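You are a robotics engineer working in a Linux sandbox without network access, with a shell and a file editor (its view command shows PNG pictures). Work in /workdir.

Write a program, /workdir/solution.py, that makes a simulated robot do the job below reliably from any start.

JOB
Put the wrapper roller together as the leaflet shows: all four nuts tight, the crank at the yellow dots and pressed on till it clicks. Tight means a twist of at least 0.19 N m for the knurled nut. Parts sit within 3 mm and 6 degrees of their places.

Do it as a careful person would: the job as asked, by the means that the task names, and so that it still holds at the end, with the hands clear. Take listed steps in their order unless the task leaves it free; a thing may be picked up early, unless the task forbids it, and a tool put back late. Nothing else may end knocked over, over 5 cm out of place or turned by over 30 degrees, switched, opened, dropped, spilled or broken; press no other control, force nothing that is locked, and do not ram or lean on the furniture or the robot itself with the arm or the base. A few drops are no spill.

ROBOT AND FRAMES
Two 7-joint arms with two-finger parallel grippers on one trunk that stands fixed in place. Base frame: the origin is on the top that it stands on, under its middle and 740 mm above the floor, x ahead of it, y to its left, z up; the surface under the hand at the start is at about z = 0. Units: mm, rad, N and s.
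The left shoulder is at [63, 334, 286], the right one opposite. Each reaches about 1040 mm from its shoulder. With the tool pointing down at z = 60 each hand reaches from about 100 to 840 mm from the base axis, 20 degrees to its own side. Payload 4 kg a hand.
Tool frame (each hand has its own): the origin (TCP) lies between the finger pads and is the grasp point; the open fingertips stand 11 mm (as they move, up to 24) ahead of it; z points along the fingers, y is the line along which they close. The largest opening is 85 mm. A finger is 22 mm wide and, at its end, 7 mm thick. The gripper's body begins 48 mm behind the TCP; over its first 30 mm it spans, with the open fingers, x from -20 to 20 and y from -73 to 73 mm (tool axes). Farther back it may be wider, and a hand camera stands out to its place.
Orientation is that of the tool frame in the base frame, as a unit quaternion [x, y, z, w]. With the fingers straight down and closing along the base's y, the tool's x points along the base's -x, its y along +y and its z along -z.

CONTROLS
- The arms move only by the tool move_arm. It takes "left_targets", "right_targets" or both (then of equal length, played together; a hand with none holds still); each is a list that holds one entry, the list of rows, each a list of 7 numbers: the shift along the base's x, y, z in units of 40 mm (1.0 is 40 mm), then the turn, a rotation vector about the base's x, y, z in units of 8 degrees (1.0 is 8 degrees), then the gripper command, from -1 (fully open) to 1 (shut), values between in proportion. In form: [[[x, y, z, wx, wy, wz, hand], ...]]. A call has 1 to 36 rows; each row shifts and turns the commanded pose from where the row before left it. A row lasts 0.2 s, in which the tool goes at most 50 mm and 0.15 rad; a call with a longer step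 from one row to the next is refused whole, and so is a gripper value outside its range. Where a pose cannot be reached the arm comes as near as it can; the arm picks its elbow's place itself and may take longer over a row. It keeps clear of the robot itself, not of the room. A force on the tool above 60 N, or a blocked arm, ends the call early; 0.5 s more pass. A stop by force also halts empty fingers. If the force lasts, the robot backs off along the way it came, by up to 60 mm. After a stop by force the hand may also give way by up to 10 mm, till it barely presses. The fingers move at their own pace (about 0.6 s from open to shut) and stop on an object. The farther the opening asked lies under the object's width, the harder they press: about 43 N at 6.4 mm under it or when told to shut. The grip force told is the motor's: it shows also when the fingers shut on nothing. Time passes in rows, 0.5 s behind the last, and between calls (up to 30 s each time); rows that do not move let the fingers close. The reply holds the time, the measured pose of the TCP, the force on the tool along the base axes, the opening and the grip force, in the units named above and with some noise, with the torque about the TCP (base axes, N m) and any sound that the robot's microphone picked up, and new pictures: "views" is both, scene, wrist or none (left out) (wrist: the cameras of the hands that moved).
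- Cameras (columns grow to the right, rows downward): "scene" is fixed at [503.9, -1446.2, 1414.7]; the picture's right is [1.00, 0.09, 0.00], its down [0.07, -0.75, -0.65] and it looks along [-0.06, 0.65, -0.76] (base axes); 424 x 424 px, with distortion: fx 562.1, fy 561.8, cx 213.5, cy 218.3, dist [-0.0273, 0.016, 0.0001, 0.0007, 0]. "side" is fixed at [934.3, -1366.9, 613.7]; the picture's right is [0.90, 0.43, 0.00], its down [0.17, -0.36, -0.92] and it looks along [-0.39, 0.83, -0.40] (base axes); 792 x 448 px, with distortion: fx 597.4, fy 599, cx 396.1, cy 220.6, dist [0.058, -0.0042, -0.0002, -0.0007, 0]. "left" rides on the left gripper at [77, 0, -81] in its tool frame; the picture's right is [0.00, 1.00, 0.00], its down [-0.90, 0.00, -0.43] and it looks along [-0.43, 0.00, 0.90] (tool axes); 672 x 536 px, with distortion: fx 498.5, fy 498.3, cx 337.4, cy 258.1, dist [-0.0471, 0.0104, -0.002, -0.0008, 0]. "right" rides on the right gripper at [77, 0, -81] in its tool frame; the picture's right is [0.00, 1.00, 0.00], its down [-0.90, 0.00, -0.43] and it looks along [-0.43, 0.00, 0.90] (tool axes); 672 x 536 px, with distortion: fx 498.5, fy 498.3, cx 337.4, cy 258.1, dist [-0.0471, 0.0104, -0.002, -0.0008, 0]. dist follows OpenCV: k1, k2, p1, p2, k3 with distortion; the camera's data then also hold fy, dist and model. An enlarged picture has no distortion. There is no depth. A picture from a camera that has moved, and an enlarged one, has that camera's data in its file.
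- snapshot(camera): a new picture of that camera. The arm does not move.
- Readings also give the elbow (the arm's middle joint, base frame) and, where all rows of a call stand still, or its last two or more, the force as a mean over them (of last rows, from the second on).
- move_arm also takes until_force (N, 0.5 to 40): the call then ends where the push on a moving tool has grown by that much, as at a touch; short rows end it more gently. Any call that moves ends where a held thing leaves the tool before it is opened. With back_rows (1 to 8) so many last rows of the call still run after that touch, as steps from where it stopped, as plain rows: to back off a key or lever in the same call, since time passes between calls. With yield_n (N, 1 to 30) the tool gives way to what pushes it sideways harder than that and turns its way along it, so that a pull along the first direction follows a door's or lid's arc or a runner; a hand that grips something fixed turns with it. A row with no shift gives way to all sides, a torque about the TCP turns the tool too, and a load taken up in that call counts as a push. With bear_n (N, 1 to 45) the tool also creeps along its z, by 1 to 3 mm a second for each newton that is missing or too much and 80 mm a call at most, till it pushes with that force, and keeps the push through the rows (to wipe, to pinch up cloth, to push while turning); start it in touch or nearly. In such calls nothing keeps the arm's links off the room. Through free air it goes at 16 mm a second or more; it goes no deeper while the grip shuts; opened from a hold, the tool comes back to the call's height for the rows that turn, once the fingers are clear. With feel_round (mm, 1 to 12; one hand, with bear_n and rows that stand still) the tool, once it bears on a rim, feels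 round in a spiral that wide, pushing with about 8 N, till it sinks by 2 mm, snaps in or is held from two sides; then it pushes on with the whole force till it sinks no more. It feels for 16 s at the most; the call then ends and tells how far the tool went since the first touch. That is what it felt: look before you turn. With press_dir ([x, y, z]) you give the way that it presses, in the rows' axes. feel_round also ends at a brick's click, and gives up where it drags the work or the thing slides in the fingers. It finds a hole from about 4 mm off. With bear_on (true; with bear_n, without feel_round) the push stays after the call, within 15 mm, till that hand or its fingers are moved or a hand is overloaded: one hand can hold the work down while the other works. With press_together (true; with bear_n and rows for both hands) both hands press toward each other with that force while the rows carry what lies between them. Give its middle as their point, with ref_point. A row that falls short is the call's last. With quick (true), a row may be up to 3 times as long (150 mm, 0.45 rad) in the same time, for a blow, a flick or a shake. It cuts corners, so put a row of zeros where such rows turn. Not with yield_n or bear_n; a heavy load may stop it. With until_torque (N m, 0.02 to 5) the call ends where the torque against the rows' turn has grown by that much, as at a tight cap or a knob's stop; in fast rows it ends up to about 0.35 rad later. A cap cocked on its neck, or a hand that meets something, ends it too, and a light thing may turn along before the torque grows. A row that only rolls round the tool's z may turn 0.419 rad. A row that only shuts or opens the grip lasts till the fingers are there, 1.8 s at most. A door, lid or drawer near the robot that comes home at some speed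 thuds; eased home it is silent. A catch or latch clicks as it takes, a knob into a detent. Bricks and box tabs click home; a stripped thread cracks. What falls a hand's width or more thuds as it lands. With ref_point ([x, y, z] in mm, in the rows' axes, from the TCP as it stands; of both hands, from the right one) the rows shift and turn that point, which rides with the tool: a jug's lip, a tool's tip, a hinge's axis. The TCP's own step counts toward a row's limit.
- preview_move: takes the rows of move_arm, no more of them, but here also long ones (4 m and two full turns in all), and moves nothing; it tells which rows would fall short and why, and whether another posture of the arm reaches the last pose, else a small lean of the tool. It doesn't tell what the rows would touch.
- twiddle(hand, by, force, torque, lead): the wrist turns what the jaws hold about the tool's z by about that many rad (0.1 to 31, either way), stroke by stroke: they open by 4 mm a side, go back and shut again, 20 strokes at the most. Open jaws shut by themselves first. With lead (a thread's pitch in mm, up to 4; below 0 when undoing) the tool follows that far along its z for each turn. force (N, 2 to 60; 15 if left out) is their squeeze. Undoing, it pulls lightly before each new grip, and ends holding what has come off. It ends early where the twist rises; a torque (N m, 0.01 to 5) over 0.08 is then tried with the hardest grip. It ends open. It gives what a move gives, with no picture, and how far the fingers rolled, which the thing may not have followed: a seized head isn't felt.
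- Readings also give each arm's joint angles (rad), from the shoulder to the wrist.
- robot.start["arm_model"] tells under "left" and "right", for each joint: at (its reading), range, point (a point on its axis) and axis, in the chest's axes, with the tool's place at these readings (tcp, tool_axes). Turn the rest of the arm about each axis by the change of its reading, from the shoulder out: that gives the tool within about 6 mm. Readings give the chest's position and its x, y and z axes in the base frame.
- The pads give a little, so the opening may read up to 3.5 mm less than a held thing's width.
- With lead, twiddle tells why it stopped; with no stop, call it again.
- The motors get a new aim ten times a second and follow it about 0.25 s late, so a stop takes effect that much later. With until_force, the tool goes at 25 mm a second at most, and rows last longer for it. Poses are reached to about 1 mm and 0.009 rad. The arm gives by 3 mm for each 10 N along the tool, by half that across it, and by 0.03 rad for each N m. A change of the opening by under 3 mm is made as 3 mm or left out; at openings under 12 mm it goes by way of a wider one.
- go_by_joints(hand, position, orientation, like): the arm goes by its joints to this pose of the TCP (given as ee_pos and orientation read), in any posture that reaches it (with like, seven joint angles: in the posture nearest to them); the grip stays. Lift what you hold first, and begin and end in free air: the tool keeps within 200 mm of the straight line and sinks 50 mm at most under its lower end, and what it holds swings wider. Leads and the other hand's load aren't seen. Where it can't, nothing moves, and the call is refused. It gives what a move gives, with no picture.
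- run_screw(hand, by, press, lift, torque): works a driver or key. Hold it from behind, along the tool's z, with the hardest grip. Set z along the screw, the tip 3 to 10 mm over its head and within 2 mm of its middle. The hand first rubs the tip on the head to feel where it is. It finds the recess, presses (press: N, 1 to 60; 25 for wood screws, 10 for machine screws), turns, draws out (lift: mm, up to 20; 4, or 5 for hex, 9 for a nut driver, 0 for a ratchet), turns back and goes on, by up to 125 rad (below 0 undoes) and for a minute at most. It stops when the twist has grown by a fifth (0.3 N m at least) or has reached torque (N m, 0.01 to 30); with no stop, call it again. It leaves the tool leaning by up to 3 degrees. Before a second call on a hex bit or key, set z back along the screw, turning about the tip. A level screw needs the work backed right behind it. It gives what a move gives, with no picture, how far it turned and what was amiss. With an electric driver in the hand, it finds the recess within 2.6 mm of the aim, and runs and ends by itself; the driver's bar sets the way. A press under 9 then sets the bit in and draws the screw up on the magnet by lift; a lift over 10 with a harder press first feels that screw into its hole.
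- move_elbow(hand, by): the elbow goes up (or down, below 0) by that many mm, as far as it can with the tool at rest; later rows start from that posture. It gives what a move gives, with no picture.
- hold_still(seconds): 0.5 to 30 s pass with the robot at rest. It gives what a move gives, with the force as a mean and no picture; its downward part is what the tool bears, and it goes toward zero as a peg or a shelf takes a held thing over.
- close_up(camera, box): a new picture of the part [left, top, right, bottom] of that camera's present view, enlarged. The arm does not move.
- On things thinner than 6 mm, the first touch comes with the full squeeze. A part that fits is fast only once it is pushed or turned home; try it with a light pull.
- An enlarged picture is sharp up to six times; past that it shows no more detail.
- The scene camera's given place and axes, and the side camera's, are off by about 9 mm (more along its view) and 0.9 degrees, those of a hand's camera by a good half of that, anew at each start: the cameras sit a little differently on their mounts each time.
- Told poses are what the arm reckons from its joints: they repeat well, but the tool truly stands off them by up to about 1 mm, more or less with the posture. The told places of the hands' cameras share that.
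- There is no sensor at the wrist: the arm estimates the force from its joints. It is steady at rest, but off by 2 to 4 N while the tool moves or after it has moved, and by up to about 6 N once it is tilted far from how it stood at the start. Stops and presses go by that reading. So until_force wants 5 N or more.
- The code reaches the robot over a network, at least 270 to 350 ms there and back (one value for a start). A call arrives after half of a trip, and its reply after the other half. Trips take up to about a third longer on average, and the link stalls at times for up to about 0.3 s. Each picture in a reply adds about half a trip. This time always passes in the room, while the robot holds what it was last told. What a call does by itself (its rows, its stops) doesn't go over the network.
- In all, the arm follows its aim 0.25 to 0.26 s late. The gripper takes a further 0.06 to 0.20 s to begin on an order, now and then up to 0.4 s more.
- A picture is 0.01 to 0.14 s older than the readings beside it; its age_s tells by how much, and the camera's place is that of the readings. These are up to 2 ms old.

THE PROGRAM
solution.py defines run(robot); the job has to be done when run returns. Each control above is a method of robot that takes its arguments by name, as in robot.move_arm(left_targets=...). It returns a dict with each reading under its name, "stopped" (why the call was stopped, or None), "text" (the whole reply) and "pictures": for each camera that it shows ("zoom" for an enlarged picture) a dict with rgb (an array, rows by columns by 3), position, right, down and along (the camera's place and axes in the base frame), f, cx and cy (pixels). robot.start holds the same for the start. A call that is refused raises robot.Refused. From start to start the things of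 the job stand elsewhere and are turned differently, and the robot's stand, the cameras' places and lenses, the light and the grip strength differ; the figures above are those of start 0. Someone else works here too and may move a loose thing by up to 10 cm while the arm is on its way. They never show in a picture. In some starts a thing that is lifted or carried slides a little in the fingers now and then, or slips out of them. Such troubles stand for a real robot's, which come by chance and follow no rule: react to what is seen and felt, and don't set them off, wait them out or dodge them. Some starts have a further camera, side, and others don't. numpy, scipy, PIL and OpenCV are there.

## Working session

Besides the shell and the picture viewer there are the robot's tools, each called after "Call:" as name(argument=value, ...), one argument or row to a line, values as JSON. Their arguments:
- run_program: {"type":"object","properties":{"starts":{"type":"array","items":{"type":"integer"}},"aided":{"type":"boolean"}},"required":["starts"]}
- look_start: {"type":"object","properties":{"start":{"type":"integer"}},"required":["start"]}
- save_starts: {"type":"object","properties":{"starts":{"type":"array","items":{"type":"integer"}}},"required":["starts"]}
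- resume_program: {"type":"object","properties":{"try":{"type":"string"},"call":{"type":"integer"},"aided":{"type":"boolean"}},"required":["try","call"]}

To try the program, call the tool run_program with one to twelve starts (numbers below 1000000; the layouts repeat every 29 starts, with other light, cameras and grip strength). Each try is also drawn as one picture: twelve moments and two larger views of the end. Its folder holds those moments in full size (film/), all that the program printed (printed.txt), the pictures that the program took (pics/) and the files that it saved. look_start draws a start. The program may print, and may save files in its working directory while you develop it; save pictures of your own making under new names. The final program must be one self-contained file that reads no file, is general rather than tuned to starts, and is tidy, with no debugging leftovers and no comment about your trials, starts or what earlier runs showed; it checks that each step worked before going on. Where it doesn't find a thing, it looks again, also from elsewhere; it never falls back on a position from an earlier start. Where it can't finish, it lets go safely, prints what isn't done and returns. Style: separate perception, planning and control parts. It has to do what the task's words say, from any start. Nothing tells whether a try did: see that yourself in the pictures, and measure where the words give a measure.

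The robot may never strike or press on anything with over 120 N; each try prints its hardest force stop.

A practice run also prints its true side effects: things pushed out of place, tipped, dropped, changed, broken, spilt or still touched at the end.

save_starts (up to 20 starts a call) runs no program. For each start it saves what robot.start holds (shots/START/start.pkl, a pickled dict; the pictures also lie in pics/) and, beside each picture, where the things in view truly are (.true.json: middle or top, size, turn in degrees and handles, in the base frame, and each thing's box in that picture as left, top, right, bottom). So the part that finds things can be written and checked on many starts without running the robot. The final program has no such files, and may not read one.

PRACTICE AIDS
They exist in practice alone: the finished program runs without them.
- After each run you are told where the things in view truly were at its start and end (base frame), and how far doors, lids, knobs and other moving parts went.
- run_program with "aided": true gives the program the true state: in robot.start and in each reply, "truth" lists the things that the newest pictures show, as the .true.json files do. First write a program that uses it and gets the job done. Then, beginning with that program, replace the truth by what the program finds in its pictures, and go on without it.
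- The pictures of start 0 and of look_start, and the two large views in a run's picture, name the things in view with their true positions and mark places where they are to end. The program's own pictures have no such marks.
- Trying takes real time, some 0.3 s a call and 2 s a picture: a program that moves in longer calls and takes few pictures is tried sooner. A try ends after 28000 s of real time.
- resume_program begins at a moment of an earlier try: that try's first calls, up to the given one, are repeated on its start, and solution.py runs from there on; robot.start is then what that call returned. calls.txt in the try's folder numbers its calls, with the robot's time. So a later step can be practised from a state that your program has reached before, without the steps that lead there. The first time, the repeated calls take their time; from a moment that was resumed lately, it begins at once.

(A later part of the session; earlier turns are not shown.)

```bash
cd /workdir; cat x_dev.py e_drop.py build.py; cat lg.sh; cat devlib.py; cat tr.py
```

```text
import pickle,time,json,os,sys,traceback,random
np.set_printoptions(precision=2,suppress=True,linewidth=200)
CFG=json.load(open('/workdir/cfg.json'))
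START=int(os.getcwd().split('start')[-1])
_log=open('log.txt','w'); _trace=open('trace.txt','w'); G={}
def log(*w):
    print(*[round(float(x),2) if isinstance(x,(float,np.floating)) else x for x in w],file=_log,flush=True)
    if w[0] in('LOST','SETBACK') and 'job' in G: save(G['job'],G['robot'],'e%d'%G['robot'].n)
class Counted:
    def __init__(s,robot,n=0):
        s.r,s.n,s.start,s.Refused=robot,n,robot.start,robot.Refused; s.last=robot.start
        s.truth=[]; s.rng=random.Random(START); s.drops=CFG.get('chaos',0) if START>=CFG.get('chaos_from',1000) else 0
    def __getattr__(s,name):
        f=getattr(s.r,name)
        def call(**k):
            job=G.get('job'); h=job and job.hand
            if s.drops and h and h.load and name=='move_arm' and len(k)==1 and s.last[h.side+'_finger_gap']>h.width-4 and s.rng.random()<CFG.get('rate',0.04):
                rows=k[h.side+'_targets'][0]; cut=s.rng.randrange(len(rows)); s.drops-=1; s.n+=3
                f(**{h.side+'_targets':[rows[:cut]+[[0]*6+[rows[0][6]]]]}); r=f(**{h.side+'_targets':[[[0]*6+[1-2*(h.width+6)/85]]*4]})
                log('CHAOS',h.load.kind,r[h.side+'_ee_pos'],'call',s.n)
                r=f(**{h.side+'_targets':[[[0]*6+[rows[0][6]]]]}); r['stopped']=r['stopped'] or 'the held thing left the tool'; s.last=r; return r
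            s.n+=1
            r=f(**k)
            if r.get('truth') and r.get('pictures'): s.truth=r['truth']
            if 'time_s' in r:
                s.last=r; d=h.side if h else 'right'
                print(s.n,name,r['time_s'],r[d+'_ee_pos'],r[d+'_joint angles'],r[d+'_finger_gap'],r[d+'_gripper_force'],r[d+'_wrist_force'],str(r['stopped'])[:60],file=_trace,flush=True)
            return r
        return call
SH={'stand':None,'plate':PLATE,'cradle':CRADLE,'leaflet':LEAFLET,'wall':WALL,**{k:p.shape for k,p in PARTS.items()}}
def enc(b): return b and (b.kind,b.pose)
def dec(e): return e and Body(SH[e[0]],e[1],e[0])
def save(job,robot,tag):
    w=job.world
    d=dict(n=robot.n,room=[enc(b) for b in w.room[1:]],plate=enc(w.plate),loose=[enc(b) for b in w.loose],fitted={k:enc(b) for k,b in w.fitted.items()},grey=job.grey,side=job.hand.side,
      hands={h.side:dict(err=h.mount_error,load=enc(h.load),width=h.width,aim=h.arm.aim,command=h.arm.command,reading={k:v for k,v in robot.last.items() if k!='pictures'}) for h in (job.left,job.right)},start=robot.start)
    pickle.dump(d,open(f'ck_{tag}.pkl','wb')); log('== CHECKPOINT',tag,'call',robot.n,'t',robot.last['time_s'],'real',round(time.time()-T0))
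def restore(robot,path):
    d=pickle.load(open(path,'rb')); now=robot.start; robot.start=d['start']; robot.n=d['n']; job=Job(robot); w=job.world
    w.room+=[dec(e) for e in d['room']]; w.plate=dec(d['plate']); w.loose+=[dec(e) for e in d['loose']]; w.fitted.update({k:dec(e) for k,e in d['fitted'].items()}); job.grey=d['grey']
    for h in (job.left,job.right):
        e=d['hands'][h.side]; h.mount_error,h.load,h.width=e['err'],dec(e['load']),e['width']; h.arm.command,h.arm.reading=e['command'],now; robot.last=now; h.arm.aim=h.arm.tool; h.calibrated=norm(h.mount_error[:3,3])>0
        if h.side==d['side']: job.hand=h
    return job
T0=time.time()
NAME={'side frame':'frame','bridge bar':'bar','bearing block':'block','dough ramp':'ramp','knurled nut':'nut','crank':'crank','drive roller':'drive roller','pressure roller':'pressure roller'}
def run(robot):
    robot=Counted(robot); G['robot']=robot
    try:
        if CFG.get('resume'): job=G['job']=restore(robot,'/workdir/runs/'+CFG['resume'])
        else: job=G['job']=Job(robot); job.prepare(); save(job,robot,'0')
        for i,step in enumerate(STEPS[:CFG.get('steps',99)]):
            if step.name not in job.world.fitted:
                log('STEP',step.name,'call',robot.n); job.do(step); save(job,robot,str(i+1))
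        if CFG.get('extra'): exec(open('/workdir/'+CFG['extra']).read(),dict(globals(),job=job,robot=robot))
        else: job.hand.park()
    except Exception as e:
        log(traceback.format_exc()[-900:]); print('FAILED',repr(e))
rng=np.random.default_rng(START); w=job.world; h=job.right; P=h.planner
kinds=CFG['drop_kinds']; k0=START%len(kinds)
for n in range(CFG['drops']):
    kind=kinds[(k0+n)%len(kinds)]; step=next(s for s in STEPS if s.kind==kind)
    try:
        c=[(g.cost,i,b,g) for i,b in enumerate(w.loose) if b.kind==kind for g in itertools.islice(filter(None,(P.usable(b,g,w.bodies(b)) for g in P.grasps(b))),1)]
        if not c: log('BENCH no',kind); continue
        _,_,b,g=min(c); log('BENCH',n,kind,'call',robot.n); h.pick(b,g)
        held=h.load.at(h.arm.tool@h.load.pose); spot=next(P.free_spots(held,P))
        for _ in range(50):
            tool=tool_pose(spot+Z*rng.uniform(110,190),rng.uniform(0,6.3),rng.uniform(-0.6,0.6))@spin(X,rng.uniform(-0.6,0.6))
            if P.effort(tool)<0.3 and P.room_for(tool,85,w.bodies(),h.load)>25 and h.travel(tool): break
        spot=place(h.arm.tool@h.load.pose,h.load.shape.centre); h.load=None; h.arm.open_to(85); clue=Lost('dropped',kind,spot)
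    except Lost as lost: log('LOST',lost); clue=lost
    except Setback as e: log('SETBACK',e); clue=None
    for _ in range(10):
        try:
            job.set_aside()
            if clue:
                lost,clue=clue,None; job.search(lost,step)
                log('  TRUTH',[(t['centre']) for t in robot.truth if NAME.get(t['name'])==kind])
                if kind in w.missing(): log('BENCH NOT FOUND'); job.hunt(step)
            bad=[b for b in w.loose if b.kind==kind and (tilt_of(b)>0.1 or b.corners[:,2].min()>3)]
            if not bad: log('BENCH DONE' if kind not in w.missing() else 'BENCH FAIL missing',kind); break
            plan=P.relay(bad[0],step,P)
            if not plan: save(job,robot,'b%d'%robot.n); log('BENCH FAIL no plan',kind); break
            log('  RELAY w',plan[0].width,'to',plan[1][0].pose[2,:3],'tip',norm(rotation_between(plan[1][1],plan[1][0].pose))/DEG)
            h.pick(bad[0],plan[0]); h.put_down(*plan[1])
            b=w.loose.pop(); clue=Lost('check',kind,b.centre)
        except Lost as lost: log('LOST',lost); clue=lost
        except Setback as e: log('SETBACK',e)
    else: log('BENCH FAIL loop',kind)
import glob,sys,re
src=''.join(open(f).read() for f in sorted(glob.glob('/workdir/src/*.py')))
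open('/workdir/lib.py','w').write(src)
if len(sys.argv)>1:
    open('/workdir/solution.py','w').write(src+('' if sys.argv[1]=='final' else '\n\n'+open(sys.argv[1]).read()))
#!/bin/bash
# lg.sh RUN : short log
f=$(ls -d /workdir/runs/$1*/ | head -1)log.txt
grep -v '^survey' $f | sed 's/(right hand).*//; s/(left hand).*//' | grep -v "${2:-zzzz}" | cut -c1-220
import json,cv2,pickle,numpy as np
from lib import *
np.set_printoptions(precision=2,suppress=True,linewidth=170)
def loadpic(f):
    d=json.load(open(f[:-4]+'.json')); d['rgb']=cv2.imread(f)[:,:,::-1].copy(); return d
def draw(view,bodies,img=None,s=1,col=(0,255,0),blockers=()):
    if img is None: img=cv2.resize(view.rgb[:,:,::-1].copy(),None,fx=s,fy=s,interpolation=cv2.INTER_CUBIC)
    for b in bodies:
        _,px,_=view.trace(b,blockers)
        for x,y in (px+.5)*s-.5:
            img[int(round(y)),int(round(x))]=col
    return img
import glob
from mont import mont
def survey(r):
    d=pickle.load(open(glob.glob(f'runs/{r}/survey.pkl')[0],'rb'))
    vs=[View(s['pic'],d['err'],Body(finger_shape(85),s['tool'])) for s in d['shots']]
    return d,vs,Body(PLATE,d['plate'],'plate')
RUNS=['011_start10','012_start2','012_start25','012_start28','013_start0','013_start5','013_start13','013_start6','013_start20']
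TRUTH=pickle.load(open('/workdir/truth.pkl','rb'))
NAME={'side frame':'frame','bridge bar':'bar','bearing block':'block','dough ramp':'ramp','knurled nut':'nut','crank':'crank','drive roller':'drive roller','pressure roller':'pressure roller'}
def truth_bodies(s):
    out=[]
    for t in TRUTH[s%29]:
        k=NAME[t['name']]
        if k in('crank','drive roller','pressure roller'): continue
        out.append(Body(PARTS[k].shape,pose((*t['centre'][:2],0),(0,0,t['yaw']*DEG)),k))
    return out
def crop(view,body,size=160,others=(),pad=1.5):
    c=view.project(body.centre); r=body.shape.radius*view.scale(body.centre)*pad; s=size/(2*r)
    A=np.array([[s,0,size/2-s*c[0]],[0,s,size/2-s*c[1]]])
    im=cv2.warpAffine(view.rgb[:,:,::-1].copy(),A,(size,size),flags=cv2.INTER_CUBIC)
    for b,col in [(body,(0,255,0))]+[(o,(255,0,255)) for o in others]:
        for x,y in view.trace(b)[1]@A[:,:2].T+A[:,2]:
            if 0<=x<size-1 and 0<=y<size-1: im[int(round(y)),int(round(x))]=col
    return im
def truth_world(s):
    st=pickle.load(open(f'/workdir/shots/{s}/start.pkl','rb')); K=Kinematics(st,'right')
    stand=Body(stand_shape([K.shoulder,Kinematics(st,'left').shoulder]),np.eye(4),'stand')
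    R={NAME[t['name']]:t for t in TRUTH[s]}; a,b=np.array(R['drive roller']['centre']),np.array(R['pressure roller']['centre'])
    c=place(spin(Z,45*DEG),(a+b)/2); u=round((c[0]-25)/50)*50+25; v=round((c[1]-167-30)/50)*50+30
    plate=Body(PLATE,spin(Z,-45*DEG)@pose((u,v,0)),'plate'); yaw=spin(Z,(R['drive roller']['yaw']-90)*DEG)
    room=[stand,Body(CRADLE,pose((*((a+b)/2)[:2],0))@yaw,'cradle'),Body(LEAFLET,plate.pose@pose((0,255,0)),'leaflet'),Body(WALL,plate.pose@pose((0,255,0)),'wall')]
    loose=truth_bodies(s)+[Body(PARTS[k].shape,pose(R[k]['centre'])@yaw,k) for k in ('drive roller','pressure roller')]
    return K,World(room,plate,loose)
SH={'plate':PLATE,'cradle':CRADLE,'leaflet':LEAFLET,'wall':WALL,**{k:p.shape for k,p in PARTS.items()}}
class CK:
    def __init__(s,path,side='right'):
        s.d=d=pickle.load(open('/workdir/runs/'+path,'rb')); s.dir='/workdir/runs/'+path.split('/')[0]; s.side=side
        s.err=d['hands'][side]['err']; dec=lambda e:e and Body(SH[e[0]],e[1],e[0])
        s.world=World([dec(e) for e in d['room']],dec(d['plate']),[dec(e) for e in d['loose']],{k:dec(e) for k,e in d['fitted'].items()})
        s.mount=inverse(Arm(type('R',(),{'start':d['start']}),side).tool)@told_camera(d['start']['pictures'][side]); s.load=dec(d['hands'][side]['load']); s.grey=d['grey']
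    def view(s,n,gap=85):
        pic=loadpic(n if isinstance(n,str) else f'{s.dir}/pics/{n:03d}_{s.side}.png'); return View(pic,s.err,Body(finger_shape(gap),told_camera(pic)@inverse(s.mount)))
def full(c):
    st=c.d['start']; K=Kinematics(st,c.side)
    c.world.room.insert(0,Body(stand_shape([Kinematics(st,s).shoulder for s in('right','left')]),np.eye(4),'stand')); return Planner(K,c.world)
import sys,re,numpy as np
def trace(r):
    out=[]
    for l in open(f'/workdir/runs/{r}/trace.txt'):
        m=re.match(r'(\d+) (\w+) ([\d.]+) (\[.*?\]) (\[.*?\]) ([\d.-]+) ([\d.-]+) (\[.*?\]) (.*)',l)
        if m: out.append((int(m[1]),m[2],float(m[3]),np.array(eval(m[4])),np.array(eval(m[5])),float(m[6]),m[9]))
    return out
if __name__=='__main__':
    np.set_printoptions(precision=2,suppress=True,linewidth=170)
    for r in sys.argv[1:]:
        T=trace(r); print('==',r); bad=False
        for a,b in zip(T,T[1:]):
            nb=abs(b[4][2])>1.3 or abs(b[4][4])>1.8
            if nb!=bad: print(b[0],b[1],'BAD' if nb else 'ok',a[3],a[4],'->',b[3],b[4])
            bad=nb
```

```bash
cd /workdir; for s in 33; do echo "== $s"; grep -E "BENCH|LOST|SETBACK|fallen|TRUTH|put down|RELAY|elbow|hop|stopped|preview|HEARD" runs/031_start$s/log.txt | cut -c1-220 | head -90; done
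```

```text
== 33
BENCH 0 frame call 57
   HEARD thud, thud
   HEARD thud, thud
  fallen frame 0.0 None None
  TRUTH [[245.0, -152.0, 44.0], [-766.0, -1093.0, -731.0]]
BENCH NOT FOUND
   elbow 60.19 [ 0.28  0.96  1.31  0.72 -0.59  2.   -1.85] [ 0.05  0.8   0.36  0.7   0.06  1.91 -2.19] [ 0.3 -0.3  0.2] None
   elbow 49.5 [ 0.47  0.85 -1.05  0.89  0.35  1.82  1.86] [ 0.69  0.69 -0.34  0.91 -0.1   1.78  2.15] [ 0.3  0.5 -0.5] None
   elbow 96.92 [ 0.9  -0.69 -1.03  1.94 -0.2   1.56 -1.47] [ 1.55 -0.17 -1.04  1.94  0.15  1.52 -2.24] [ 0.2  0.4 -0.2] None
   elbow 173.12 [ 1.44 -1.09  1.28  1.27  0.94  1.65  0.57] [ 1.71 -0.52  2.6   1.26 -0.12  1.33  1.33] [ 0.4 -0.2  0. ] None
   hop True True
   hop False False
   hop False False
   hop False False
   hop False False
   preview right hand would fall short: row 6, 7, 8, 9, 10, 11, 12, 13, 14, 15, 16, 17, 18, 19 (row 6: the arm would meet the robot's body; short by 67.0 mm and 0.157 rad; another posture of the arm reaches the last pose
   preview right hand would fall short: row 5, 6, 7, 8, 9, 10, 11, 12, 13, 14, 15, 16, 17, 18, 19, 20 (row 5: joint 6, 7 at its end (1 is at the shoulder); short by 17.0 mm and 0.367 rad; another posture of the arm reach
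   hop True False
   preview right hand would fall short: row 6, 7, 8, 9, 10, 11, 12, 13, 14, 15, 16, 17, 18, 19 (row 6: the arm would meet the robot's body; short by 67.0 mm and 0.157 rad; another posture of the arm reaches the last pose
   preview right hand would fall short: row 5, 6, 7, 8, 9, 10, 11, 12, 13, 14, 15, 16, 17, 18, 19, 20 (row 5: joint 6, 7 at its end (1 is at the shoulder); short by 17.0 mm and 0.367 rad; another posture of the arm reach
   preview right hand would fall short: row 7, 8, 9, 10, 11, 12, 13, 14, 15, 16, 17, 18, 19, 20, 21 (row 7: the arm would meet the robot's body; short by 86.0 mm and 0.244 rad; another posture of the arm reaches the last
   preview right hand would fall short: row 6, 7, 8, 9, 10, 11, 12, 13, 14, 15, 16, 17, 18, 19, 20 (row 6: the arm would meet the robot's body; short by 111.0 mm and 0.105 rad; another posture of the arm reaches the last
   hop True False
   preview right hand would fall short: row 7, 8, 9, 10, 11, 12, 13, 14, 15, 16, 17, 18, 19, 20, 21 (row 7: the arm would meet the robot's body; short by 86.0 mm and 0.244 rad; another posture of the arm reaches the last
   preview right hand would fall short: row 6, 7, 8, 9, 10, 11, 12, 13, 14, 15, 16, 17, 18, 19, 20 (row 6: the arm would meet the robot's body; short by 111.0 mm and 0.105 rad; another posture of the arm reaches the last
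   hop False False
   preview right hand would fall short: row 6, 7, 8, 9, 10, 11, 12, 13, 14, 15, 16, 17, 18, 19, 20 (row 6: the arm would meet the robot's body; short by 93.0 mm and 0.087 rad; another posture of the arm reaches the last 
   hop True False
   preview right hand would fall short: row 6, 7, 8, 9, 10, 11, 12, 13, 14, 15, 16, 17, 18, 19, 20 (row 6: the arm would meet the robot's body; short by 93.0 mm and 0.087 rad; another posture of the arm reaches the last 
BENCH FAIL missing frame
BENCH 1 nut call 166
   hop False False
SETBACK there is no way to the nut
BENCH DONE nut
BENCH 2 ramp call 167
   hop False False
SETBACK there is no way to the ramp
BENCH DONE ramp
BENCH 3 block call 168
   hop False False
SETBACK there is no way to the block
BENCH DONE block
BENCH 4 bar call 169
   preview right hand would fall short: row 5, 8, 9, 10, 11 (row 5: the arm would meet the robot's body; short by 34.0 mm and 0.087 rad; another posture of the arm reaches the last pose)
   preview right hand would fall short: row 6, 7, 8, 9, 10, 11, 12, 13, 14 (row 6: the arm would meet the robot's body; short by 17.0 mm and 0.349 rad; another posture of the arm reaches the last pose)
   preview right hand would fall short: row 5, 8, 9, 10, 11 (row 5: the arm would meet the robot's body; short by 46.0 mm and 0.122 rad; another posture of the arm reaches the last pose)
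   preview right hand would fall short: row 6, 7, 8, 9, 10, 11, 12, 13, 14 (row 6: the arm would meet the robot's body; short by 18.0 mm and 0.367 rad; another posture of the arm reaches the last pose)
   hop True False
   preview right hand would fall short: row 5, 8, 9, 10, 11 (row 5: the arm would meet the robot's body; short by 34.0 mm and 0.087 rad; another posture of the arm reaches the last pose)
   preview right hand would fall short: row 6, 7, 8, 9, 10, 11, 12, 13, 14 (row 6: the arm would meet the robot's body; short by 17.0 mm and 0.349 rad; another posture of the arm reaches the last pose)
   preview right hand would fall short: row 5, 8, 9, 10, 11 (row 5: the arm would meet the robot's body; short by 46.0 mm and 0.122 rad; another posture of the arm reaches the last pose)
   preview right hand would fall short: row 6, 7, 8, 9, 10, 11, 12, 13, 14 (row 6: the arm would meet the robot's body; short by 18.0 mm and 0.367 rad; another posture of the arm reaches the last pose)
SETBACK there is no way to the bar
BENCH DONE bar
BENCH 5 nut call 178
   hop False False
SETBACK there is no way to the nut
BENCH DONE nut
```

```bash
cd /workdir; head -30 runs/031_start33/log.txt | cut -c1-200; awk '$1>=56 && $1<=76' runs/031_start33/trace.txt | cut -c1-200; ls runs/031_start33/ runs/031_start33/film
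```

```text
calibrated [ 0.73  1.41 -5.79] [0.96 0.89 0.87 0.81 0.97 0.75] [ 358.09 -244.57   -0.29]
survey 517 ['nut', 'ramp', 'crank']
survey 389 ['crank']
survey 284 ['crank']
survey 187 ['crank']
survey 146 ['crank']
survey 77 []
== CHECKPOINT 0 call 57 t 108.4 real 65
BENCH 0 frame call 57
  pick frame [ 496.34 -390.51   44.25] off [ 0.07 -0.45 -0.  ] 0.34 support 0.84 lean 0
  gap 17.9 28.1 [1.4 0.7 0.4]
   HEARD thud, thud
   HEARD thud, thud
  fallen frame 0.0 None None
survey 45 ['frame']
survey 22 ['frame']
survey 9 ['frame']
survey 0 ['frame']
  TRUTH [[245.0, -152.0, 44.0], [-766.0, -1093.0, -731.0]]
BENCH NOT FOUND
survey 672 ['frame']
survey 529 ['frame']
survey 438 ['frame']
   elbow 60.19 [ 0.28  0.96  1.31  0.72 -0.59  2.   -1.85] [ 0.05  0.8   0.36  0.7   0.06  1.91 -2.19] [ 0.3 -0.3  0.2] None
survey 315 ['frame']
   elbow 49.5 [ 0.47  0.85 -1.05  0.89  0.35  1.82  1.86] [ 0.69  0.69 -0.34  0.91 -0.1   1.78  2.15] [ 0.3  0.5 -0.5] None
survey 216 ['frame']
survey 167 ['frame']
   elbow 96.92 [ 0.9  -0.69 -1.03  1.94 -0.2   1.56 -1.47] [ 1.55 -0.17 -1.04  1.94  0.15  1.52 -2.24] [ 0.2  0.4 -0.2] None
survey 109 ['frame']
56 hold_still 108.4 [789.2, -345.0, 323.3] [0.063, 0.827, 0.087, 0.614, 0.07, 1.346, -0.368] 85.2 0.0 [0.0, 1.4, -0.1] None
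58 move_arm 111.8 [789.2, -345.0, 323.3] [0.063, 0.827, 0.087, 0.614, 0.07, 1.346, -0.368] 37.6 0.0 [0.1, 1.4, -0.1] None
60 move_arm 115.7 [514.7, -370.1, 145.2] [-0.241, 0.538, -0.225, 1.716, 0.148, 0.902, 0.733] 37.6 0.1 [1.5, 0.6, 0.6] None
61 hold_still 117.0 [514.3, -370.1, 145.3] [-0.241, 0.536, -0.225, 1.716, 0.148, 0.902, 0.731] 37.6 0.0 [1.5, 0.7, 0.3] None
64 move_arm 119.5 [512.6, -369.4, 124.9] [-0.236, 0.565, -0.218, 1.745, 0.159, 0.845, 0.723] 37.6 0.1 [0.4, 0.7, -0.1] None
65 move_arm 122.3 [513.5, -369.5, 79.8] [-0.22, 0.642, -0.197, 1.789, 0.182, 0.726, 0.702] 37.6 0.0 [1.1, 0.8, -0.3] None
66 move_arm 123.7 [513.7, -371.0, 81.0] [-0.236, 0.644, -0.208, 1.784, 0.176, 0.733, 0.723] 37.6 0.0 [0.6, 0.6, 0.3] None
67 move_arm 125.1 [513.9, -370.9, 81.1] [-0.236, 0.642, -0.208, 1.784, 0.176, 0.733, 0.723] 17.9 28.1 [1.4, 0.7, 0.4] None
68 move_arm 126.2 [513.8, -369.5, 85.2] [-0.227, 0.634, -0.204, 1.784, 0.18, 0.74, 0.714] 17.9 28.4 [1.9, 0.7, -1.5] None
69 move_arm 127.4 [513.4, -369.2, 108.6] [-0.236, 0.592, -0.216, 1.763, 0.168, 0.799, 0.724] 17.9 28.7 [1.0, 1.4, -1.5] None
71 move_arm 130.6 [386.0, -533.2, 143.7] [-0.035, 0.541, 0.169, 1.908, 0.527, 0.988, 0.347] 17.9 28.6 [1.1, 1.2, -1.7] None
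72 move_arm 132.1 [386.2, -533.1, 143.6] [-0.03, 0.541, 0.171, 1.911, 0.532, 0.984, 0.339] 85.2 0.0 [1.2, 1.4, 0.7] None
73 move_arm 134.1 [386.0, -533.0, 174.1] [-0.033, 0.482, 0.166, 1.88, 0.517, 1.063, 0.384] 85.2 0.0 [1.8, 0.9, 1.5] None
75 move_arm 137.2 [376.6, -550.7, 249.4] [-0.632, 0.187, 0.119, 1.864, -0.204, 1.023, 1.199] 85.2 0.0 [0.8, 0.5, 0.3] None
76 hold_still 138.5 [376.7, -550.4, 249.1] [-0.632, 0.187, 0.119, 1.864, -0.204, 1.023, 1.197] 85.2 0.0 [0.8, 0.6, 0.3] None
runs/031_start33/:
calls.txt
ck_0.pkl
ck_e167.pkl
ck_e168.pkl
ck_e169.pkl
ck_e178.pkl
ck_e179.pkl
film
film.png
log.txt
pics
printed.txt
solution.py
trace.txt

runs/031_start33/film:
00_0s.png
01_18s.png
02_37s.png
03_63s.png
04_84s.png
05_107s.png
06_131s.png
07_161s.png
08_195s.png
09_237s.png
10_277s.png
11_316s.png
```

```bash
cd /workdir; awk '$1>=95 && $1<=170' runs/031_start33/trace.txt | grep -v hold_still | cut -c1-150
```

```text
95 move_arm 165.7 [505.2, -717.3, 323.9] [-0.298, 0.497, 0.473, 1.257, 0.03, 1.136, -0.714] 85.2 0.0 [0.9, 1.5, 0.6] None
99 move_arm 171.3 [262.6, -425.3, 324.1] [0.407, -0.038, 0.468, 1.911, 0.278, 1.546, -2.429] 85.2 0.1 [-0.3, 0.8, 0.8] None
103 move_arm 181.3 [237.7, -173.6, 323.6] [0.73, 0.017, 0.119, 1.824, -0.079, 1.552, 1.285] 85.2 0.1 [1.6, 1.2, 0.6] None
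104 move_arm 184.9 [159.3, -110.0, 323.7] [0.939, 0.073, 0.052, 1.801, -0.197, 1.595, 2.632] 85.2 0.1 [0.7, 1.0, 0.0] None
108 move_arm 195.1 [509.7, -262.7, 324.0] [0.702, 0.656, 0.972, 1.131, -0.312, 1.785, -0.667] 85.2 0.0 [1.2, 1.6, 1.0] None
109 move_arm 198.7 [582.1, -445.9, 324.0] [0.281, 0.956, 1.312, 0.719, -0.586, 2.004, -1.854] 85.2 0.0 [1.0, 0.0, 1.3] None
110 move_elbow 201.5 [582.4, -446.2, 324.2] [0.049, 0.796, 0.361, 0.696, 0.056, 1.913, -2.189] 85.2 0.1 [0.1, 1.6, 0.2] None
114 move_arm 211.6 [452.2, 0.0, 323.9] [0.353, 0.764, -0.705, 0.841, 0.271, 1.838, 0.855] 85.2 0.1 [1.0, 1.3, 0.7] None
115 move_arm 214.8 [330.6, 96.3, 323.9] [0.466, 0.848, -1.047, 0.894, 0.346, 1.817, 1.861] 85.2 0.0 [1.2, 0.6, 0.1] None
116 move_elbow 217.2 [330.9, 96.8, 323.4] [0.693, 0.695, -0.335, 0.908, -0.105, 1.785, 2.154] 85.2 0.0 [-0.4, 0.5, 0.4] None
120 move_arm 224.0 [675.9, -235.3, 323.6] [-0.016, 0.733, 0.052, 0.798, -0.415, 1.562, 1.443] 85.2 0.0 [0.8, 1.2, -0.7] None
124 move_arm 232.7 [-78.6, -205.5, 323.8] [0.897, -0.686, -1.035, 1.941, -0.195, 1.559, -1.471] 85.2 0.1 [0.4, -0.6, 0.4] None
125 move_elbow 235.5 [-78.4, -205.1, 323.6] [1.55, -0.173, -1.044, 1.943, 0.148, 1.524, -2.244] 85.2 0.0 [-0.2, 1.2, -0.1] None
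129 move_arm 245.3 [408.7, -733.9, 323.7] [1.443, -1.091, 1.278, 1.269, 0.942, 1.648, 0.574] 85.2 0.0 [1.3, 1.5, 1.5] None
130 move_elbow 248.9 [409.1, -734.1, 323.7] [1.71, -0.518, 2.604, 1.26, -0.117, 1.328, 1.335] 85.2 0.1 [1.3, 0.4, 2.0] None
134 move_arm 252.1 [409.1, -734.1, 323.6] [1.71, -0.518, 2.602, 1.262, -0.115, 1.328, 1.335] 85.2 0.0 [1.4, 0.4, 2.0] None
135 go_by_joints 260.0 [805.6, -456.7, 238.4] [-0.218, 0.897, -0.056, 0.749, -0.028, 1.119, 0.199] 85.2 0.1 [-0.6, 1.3, 1.4] None
137 move_arm 261.9 [805.4, -456.8, 239.7] [-0.222, 0.901, -0.059, 0.738, -0.033, 1.129, 0.202] 85.2 0.1 [-0.2, 1.3, 1.0] None
141 move_arm 270.9 [-16.6, 121.4, 324.8] [1.836, 0.538, -0.169, 1.157, 0.361, 1.721, -2.335] 85.2 0.0 [1.2, 1.0, 0.5] None
145 move_arm 277.4 [410.7, -172.2, 324.6] [0.871, 0.11, 0.171, 1.759, 0.379, 1.223, -1.52] 85.2 0.0 [2.1, 2.5, 1.1] None
149 move_arm 284.5 [253.8, -251.8, 324.5] [0.894, -0.033, 0.157, 1.911, 0.241, 1.574, -2.519] 85.2 0.0 [1.4, 0.8, 0.6] None
153 move_arm 294.5 [-113.0, -182.3, 294.4] [1.911, -0.03, -0.794, 1.969, 0.218, 1.382, -0.454] 85.2 0.2 [-0.3, 0.7, -0.2] None
154 move_arm 298.1 [-204.8, -105.2, 271.0] [1.923, 0.314, -0.922, 1.772, 0.466, 1.344, 0.859] 85.2 0.0 [0.9, 0.6, 0.2] None
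167 move_arm 306.5 [-204.6, -105.2, 271.1] [1.923, 0.314, -0.922, 1.773, 0.466, 1.344, 0.857] 45.2 0.1 [0.9, 0.6, 0.2] None
168 move_arm 308.4 [-204.6, -105.2, 271.1] [1.923, 0.314, -0.922, 1.773, 0.466, 1.344, 0.857] 60.5 0.2 [1.1, 0.6, 0.3] None
169 move_arm 310.2 [-204.6, -105.2, 271.0] [1.923, 0.314, -0.922, 1.773, 0.466, 1.344, 0.857] 46.4 0.0 [1.0, 0.6, 0.3] None
170 move_arm 312.3 [-204.7, -105.2, 271.0] [1.923, 0.314, -0.922, 1.773, 0.466, 1.344, 0.857] 38.4 0.1 [0.9, 0.7, 0.3] None
```

View /workdir/runs/031_start33/film.png

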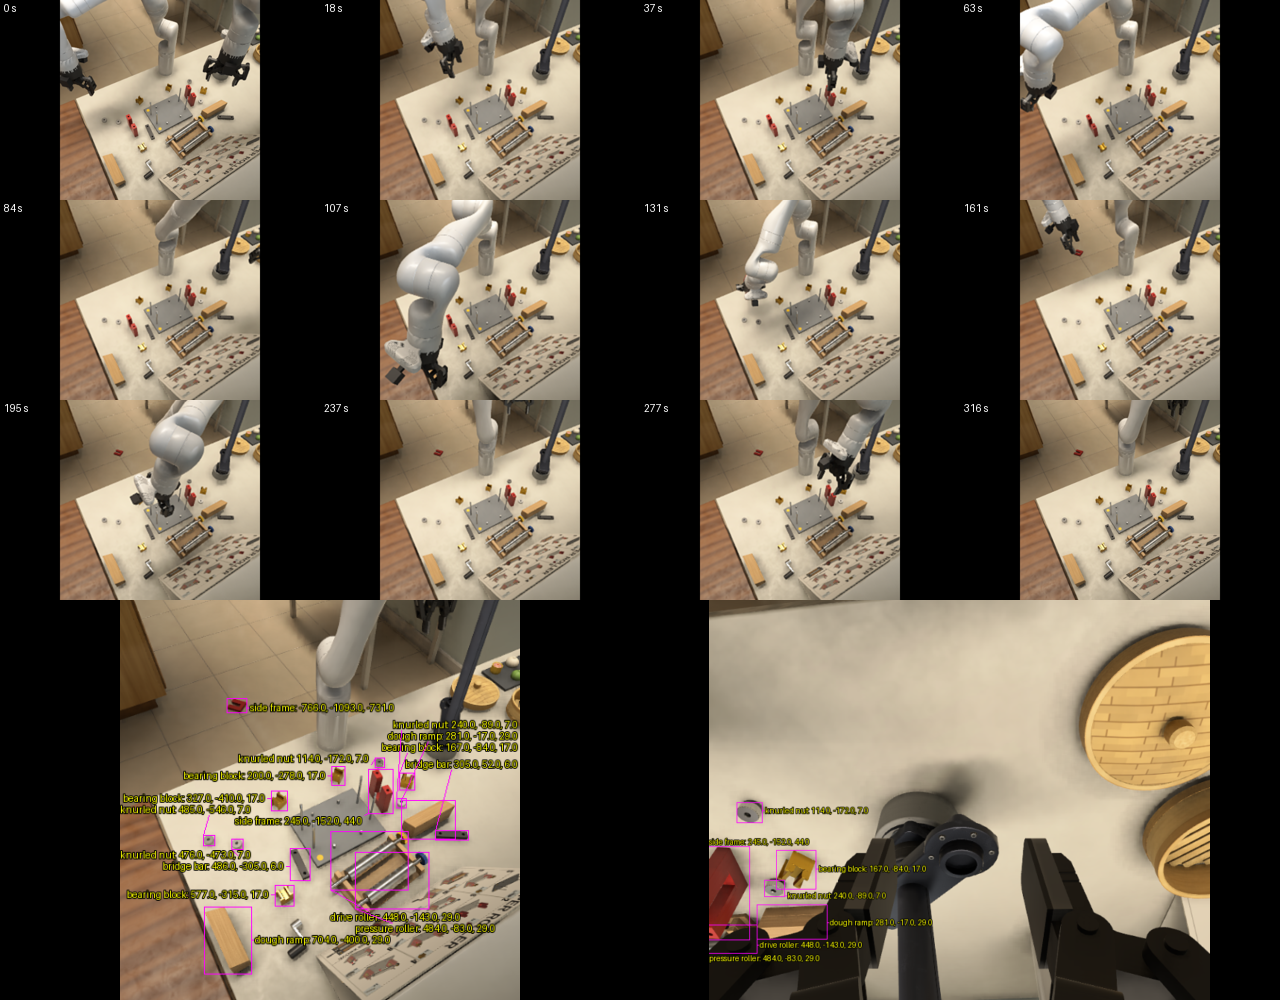

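```bash
cd /workdir; for s in 35 39 42; do echo "== $s"; grep -E "BENCH|LOST|SETBACK|fallen|TRUTH|put down|RELAY|elbow|hop|stopped|preview|HEARD|gap|load" runs/031_start$s/log.txt | cut -c1-170 | head -60; done
```

```text
== 35
   elbow 81.15 [ 0.51  0.82 -1.36  1.22  0.42  1.75  1.76] [ 0.87  0.51 -0.39  1.24 -0.11  1.67  2.25] [ 0.2  0.1 -0.4] None
   hop False False
BENCH 0 ramp call 54
  gap 40.0 32.1 [-0.6  0.5  3.9]
== 39
   elbow 57.66 [-0.15  0.55 -1.68  1.79  0.18  1.56  1.89] [-0.06  0.19 -1.18  1.79 -0.09  1.55  2.37] [ 0.2 -0.4 -0.2] None
   elbow 99.85 [-1.38 -0.87 -1.65  1.17 -0.49  1.76 -1.51] [-1.86 -0.52 -2.91  1.19  0.21  1.65 -2.12] [-0.2 -0.2  0. ] None
   hop True True
BENCH 0 ramp call 85
  gap 40.0 33.5 [-2.6 -0.3  0.1]
  fallen ramp 0.94 [ 454.1  -727.     15.62] [-0.    0.48 -0.88]
  TRUTH [[196.0, -488.0, 29.0], [454.0, -726.0, 16.0]]
  RELAY w 40 to [-1.  0.  0.] tip 0.0
   elbow 137.48 [-2.09  1.36 -1.03  1.88 -0.21  0.36  2.52] [-1.99  1.22 -0.82  1.88 -0.77  0.46  3.02] [0.3 0.5 0.1] None
  gap 40.0 35.2 [-1.3 -1.3  3.6]
  load [ 0.22 -0.29 -0.37] [0.09 1.01 0.08] 0.99 40.0
  put down ramp [ 409.9  -651.13   66.  ] [-1.  0.  0.] True [ 0.18 -1.89  1.17]
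  fallen ramp 0.26 [ 377.4  -642.86   74.29] [-0.83 -0.44  0.34]
  fallen ramp 0.91 [ 410.25 -653.5    65.37] [-1.  0.  0.]
  fallen block 0.72 [ 354.8  -729.2    15.96] [ 0.01 -0.    1.  ]
  TRUTH [[196.0, -488.0, 29.0], [410.0, -653.0, 66.0]]
BENCH FAIL no plan ramp
BENCH 1 crank call 174
  gap 19.9 32.6 [-3.6 -2.4  0.9]
   HEARD thud, thud
  fallen crank 0.21 [ 296.78 -741.3    34.09] [ 0.92  0.34 -0.21]
  fallen crank 0.65 [ 259.37 -729.31    8.92] [-0.03 -1.   -0.04]
  TRUTH []
BENCH DONE crank
BENCH 2 frame call 214
  gap 17.9 34.3 [-3.7  1.  -1.6]
  fallen frame 0.93 [ 318.83 -618.59    8.78] [-1. -0.  0.]
  TRUTH [[229.0, -301.0, 44.0], [319.0, -618.0, 9.0]]
  RELAY w 28.5 to [0. 0. 1.] tip 0.0
  gap 28.8 37.3 [-3.2 -4.8 -2.4]
  load [-0.34 -1.12  1.69] [0.26 0.08 0.12] 0.84 28.8
  put down frame [ 311.06 -551.98   44.25] [0. 0. 1.] True [-0.31  0.03 -0.2 ]
  fallen frame 0.87 [ 310.77 -553.5    43.75] [-0.  0.  1.]
  TRUTH [[229.0, -301.0, 44.0], [311.0, -553.0, 44.0]]
BENCH DONE frame
BENCH 3 ramp call 278
  gap 41.7 41.4 [-2.6 -0.5 -0.2]
== 42
   elbow 47.52 [ 1.55  0.7  -1.09  1.2   0.61  1.6  -0.08] [ 1.55  0.7  -1.09  1.2   0.61  1.6  -0.07] [ 0.5  0.1 -0.1] None
   elbow 30.76 [-0.87  0.9  -0.88  0.66  0.41  1.46  0.72] [-0.76  0.82 -0.4   0.68 -0.    1.43  0.87] [-0.1  1.   0. ] None
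BENCH 0 ramp call 96
  gap 40.0 29.1 [-1.2  0.6 -1. ]
   elbow 87.69 [ 0.4   0.79 -1.37  1.54  0.6   1.48  1.71] [ 0.84  0.43 -0.41  1.55  0.03  1.3   2.27] [-0.1 -0.1  0. ] None
  fallen ramp 0.87 [206.6   89.18  19.69] [ 0.   -1.   -0.02]
  TRUTH [[206.0, 90.0, 20.0], [611.0, -267.0, 29.0]]
  RELAY w 46.5 to [0. 0. 1.] tip 27.0
  gap 45.2 31.7 [-1.4  0.4  2.4]
   preview right hand would fall short: row 8, 9, 10 (row 8: the arm would meet the other arm; short by 7.0 mm and 0.157 rad; no clear posture reaches the last pose from 
   preview right hand would fall short: row 10 (row 10: joint 6 at its end (1 is at the shoulder); short by 7.0 mm and 0.017 rad; no clear posture reaches the last pose f
   preview right hand would fall short: row 13, 14 (row 13: joint 6 at its end (1 is at the shoulder); short by 8.0 mm and 0.035 rad; no clear posture reaches the last po
   preview right hand would fall short: row 25, 26, 27, 28, 29, 30, 31, 32 (row 25: the arm would meet the other arm; short by 1.0 mm and 0.14 rad; no clear posture reach
   preview right hand would fall short: row 27, 28, 29, 30, 31, 32 (row 27: the arm would meet the other arm; short by 2.0 mm and 0.122 rad; no clear posture reaches the 
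   preview right hand would fall short: row 27, 28, 29, 30 (row 27: the arm would meet the robot's body; short by 5.0 mm and 0.052 rad; no clear posture reaches the last 
   hop True False
   preview right hand would fall short: row 8, 9, 10 (row 8: the arm would meet the other arm; short by 7.0 mm and 0.157 rad; no clear posture reaches the last pose from 
   preview right hand would fall short: row 10 (row 10: joint 6 at its end (1 is at the shoulder); short by 7.0 mm and 0.017 rad; no clear posture reaches the last pose f
   preview right hand would fall short: row 13, 14 (row 13: joint 6 at its end (1 is at the shoulder); short by 8.0 mm and 0.035 rad; no clear posture reaches the last po
   preview right hand would fall short: row 25, 26, 27, 28, 29, 30, 31, 32 (row 25: the arm would meet the other arm; short by 1.0 mm and 0.14 rad; no clear posture reach
   preview right hand would fall short: row 27, 28, 29, 30, 31, 32 (row 27: the arm would meet the other arm; short by 2.0 mm and 0.122 rad; no clear posture reaches the 
   preview right hand would fall short: row 27, 28, 29, 30 (row 27: the arm would meet the robot's body; short by 5.0 mm and 0.052 rad; no clear posture reaches the last 
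SETBACK there is no way to a free spot
   preview right hand would fall short: row 9 (row 9: joint 6 at its end (1 is at the shoulder); short by 6.0 mm and 0.105 rad; no clear posture reaches the last pose fro
   preview right hand would fall short: row 9 (row 9: joint 6 at its end (1 is at the shoulder); short by 8.0 mm and 0.105 rad; no clear posture reaches the last pose fro
   preview right hand would fall short: row 9 (row 9: joint 6 at its end (1 is at the shoulder); short by 4.0 mm and 0.087 rad; no clear posture reaches the last pose fro
   preview right hand would fall short: row 13, 14 (row 13: joint 6 at its end (1 is at the shoulder); short by 24.0 mm and 0.087 rad; no clear posture reaches the last p
   hop True False
   preview right hand would fall short: row 9 (row 9: joint 6 at its end (1 is at the shoulder); short by 6.0 mm and 0.105 rad; no clear posture reaches the last pose fro
   preview right hand would fall short: row 9 (row 9: joint 6 at its end (1 is at the shoulder); short by 8.0 mm and 0.105 rad; no clear posture reaches the last pose fro
   preview right hand would fall short: row 9 (row 9: joint 6 at its end (1 is at the shoulder); short by 4.0 mm and 0.087 rad; no clear posture reaches the last pose fro
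   preview right hand would fall short: row 13, 14 (row 13: joint 6 at its end (1 is at the shoulder); short by 24.0 mm and 0.087 rad; no clear posture reaches the last p
SETBACK there is no way to a free spot
   elbow 32.43 [ 1.83  0.68  0.82  2.01 -0.56  0.63 -0.69] [ 1.54  0.58  0.39  2.   -0.09  0.55 -1.14] [0.4 0.2 0.1] None
  load [0.43 0.2  0.35] [ 0.03 -1.75 -0.07] 0.19 41.5
   stopped stopped in row 3 (right hand): the force on the tool changed by as much as was asked; the commanded pose now lies on the row's line, as far along as the tool g
  put down ramp [237.73  58.95  20.  ] [ 0. -1.  0.] False [-0.8  -0.66 12.68]
LOST the ramp was left to tip over
  fallen ramp 0.88 [235.31  62.98  19.92] [ 0.01 -1.   -0.02]
  TRUTH [[234.0, 63.0, 20.0], [611.0, -267.0, 29.0]]
  RELAY w 46.5 to [0. 0. 1.] tip 27.0
  gap 45.5 34.5 [-1.1  0.3  2. ]
  load [ 0.37  0.56 -0.17] [-0.26 -1.52  0.19] 0.22 42.0
  put down ramp [287.26 108.42  29.  ] [0. 0. 1.] False [ 1.33  0.35 -0.06]
LOST the ramp was left to tip over
  fallen ramp 0.81 [315.47  96.32  20.01] [ 0.   -1.   -0.01]
  TRUTH [[314.0, 97.0, 20.0], [611.0, -267.0, 29.0]]
  RELAY w 46.5 to [0. 0. 1.] tip 27.0
  gap 45.2 33.6 [-0.5  0.7  2.2]
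   stopped stopped in row 10 (right hand): the held thing left the tool; the commanded pose is now the measured one
LOST the ramp slipped out of the fingers
   elbow 62.67 [ 0.43  0.73 -1.19  1.46  0.51  1.39  1.53] [ 0.76  0.49 -0.47  1.48  0.06  1.28  1.93] [-0.5 -0.4 -0.5] None
  fallen ramp 0.85 [296.97 102.59  19.54] [-0.   -1.   -0.01]
  TRUTH [[296.0, 103.0, 20.0], [611.0, -267.0, 29.0]]
  RELAY w 46.5 to [0. 0. 1.] tip 27.0
  gap 44.8 28.4 [-1.5 -0.2  2.7]
LOST the ramp slipped out of the fingers
   HEARD thud
   elbow 44.92 [ 0.44  0.6  -1.15  1.61  0.39  1.28  1.51] [ 0.8   0.39 -0.49  1.62  0.02  1.22  1.87] [ 0.  -0.1  0.1] None
  fallen ramp 0.86 [ 85.03 171.28  20.48] [-0.   -1.   -0.02]
```

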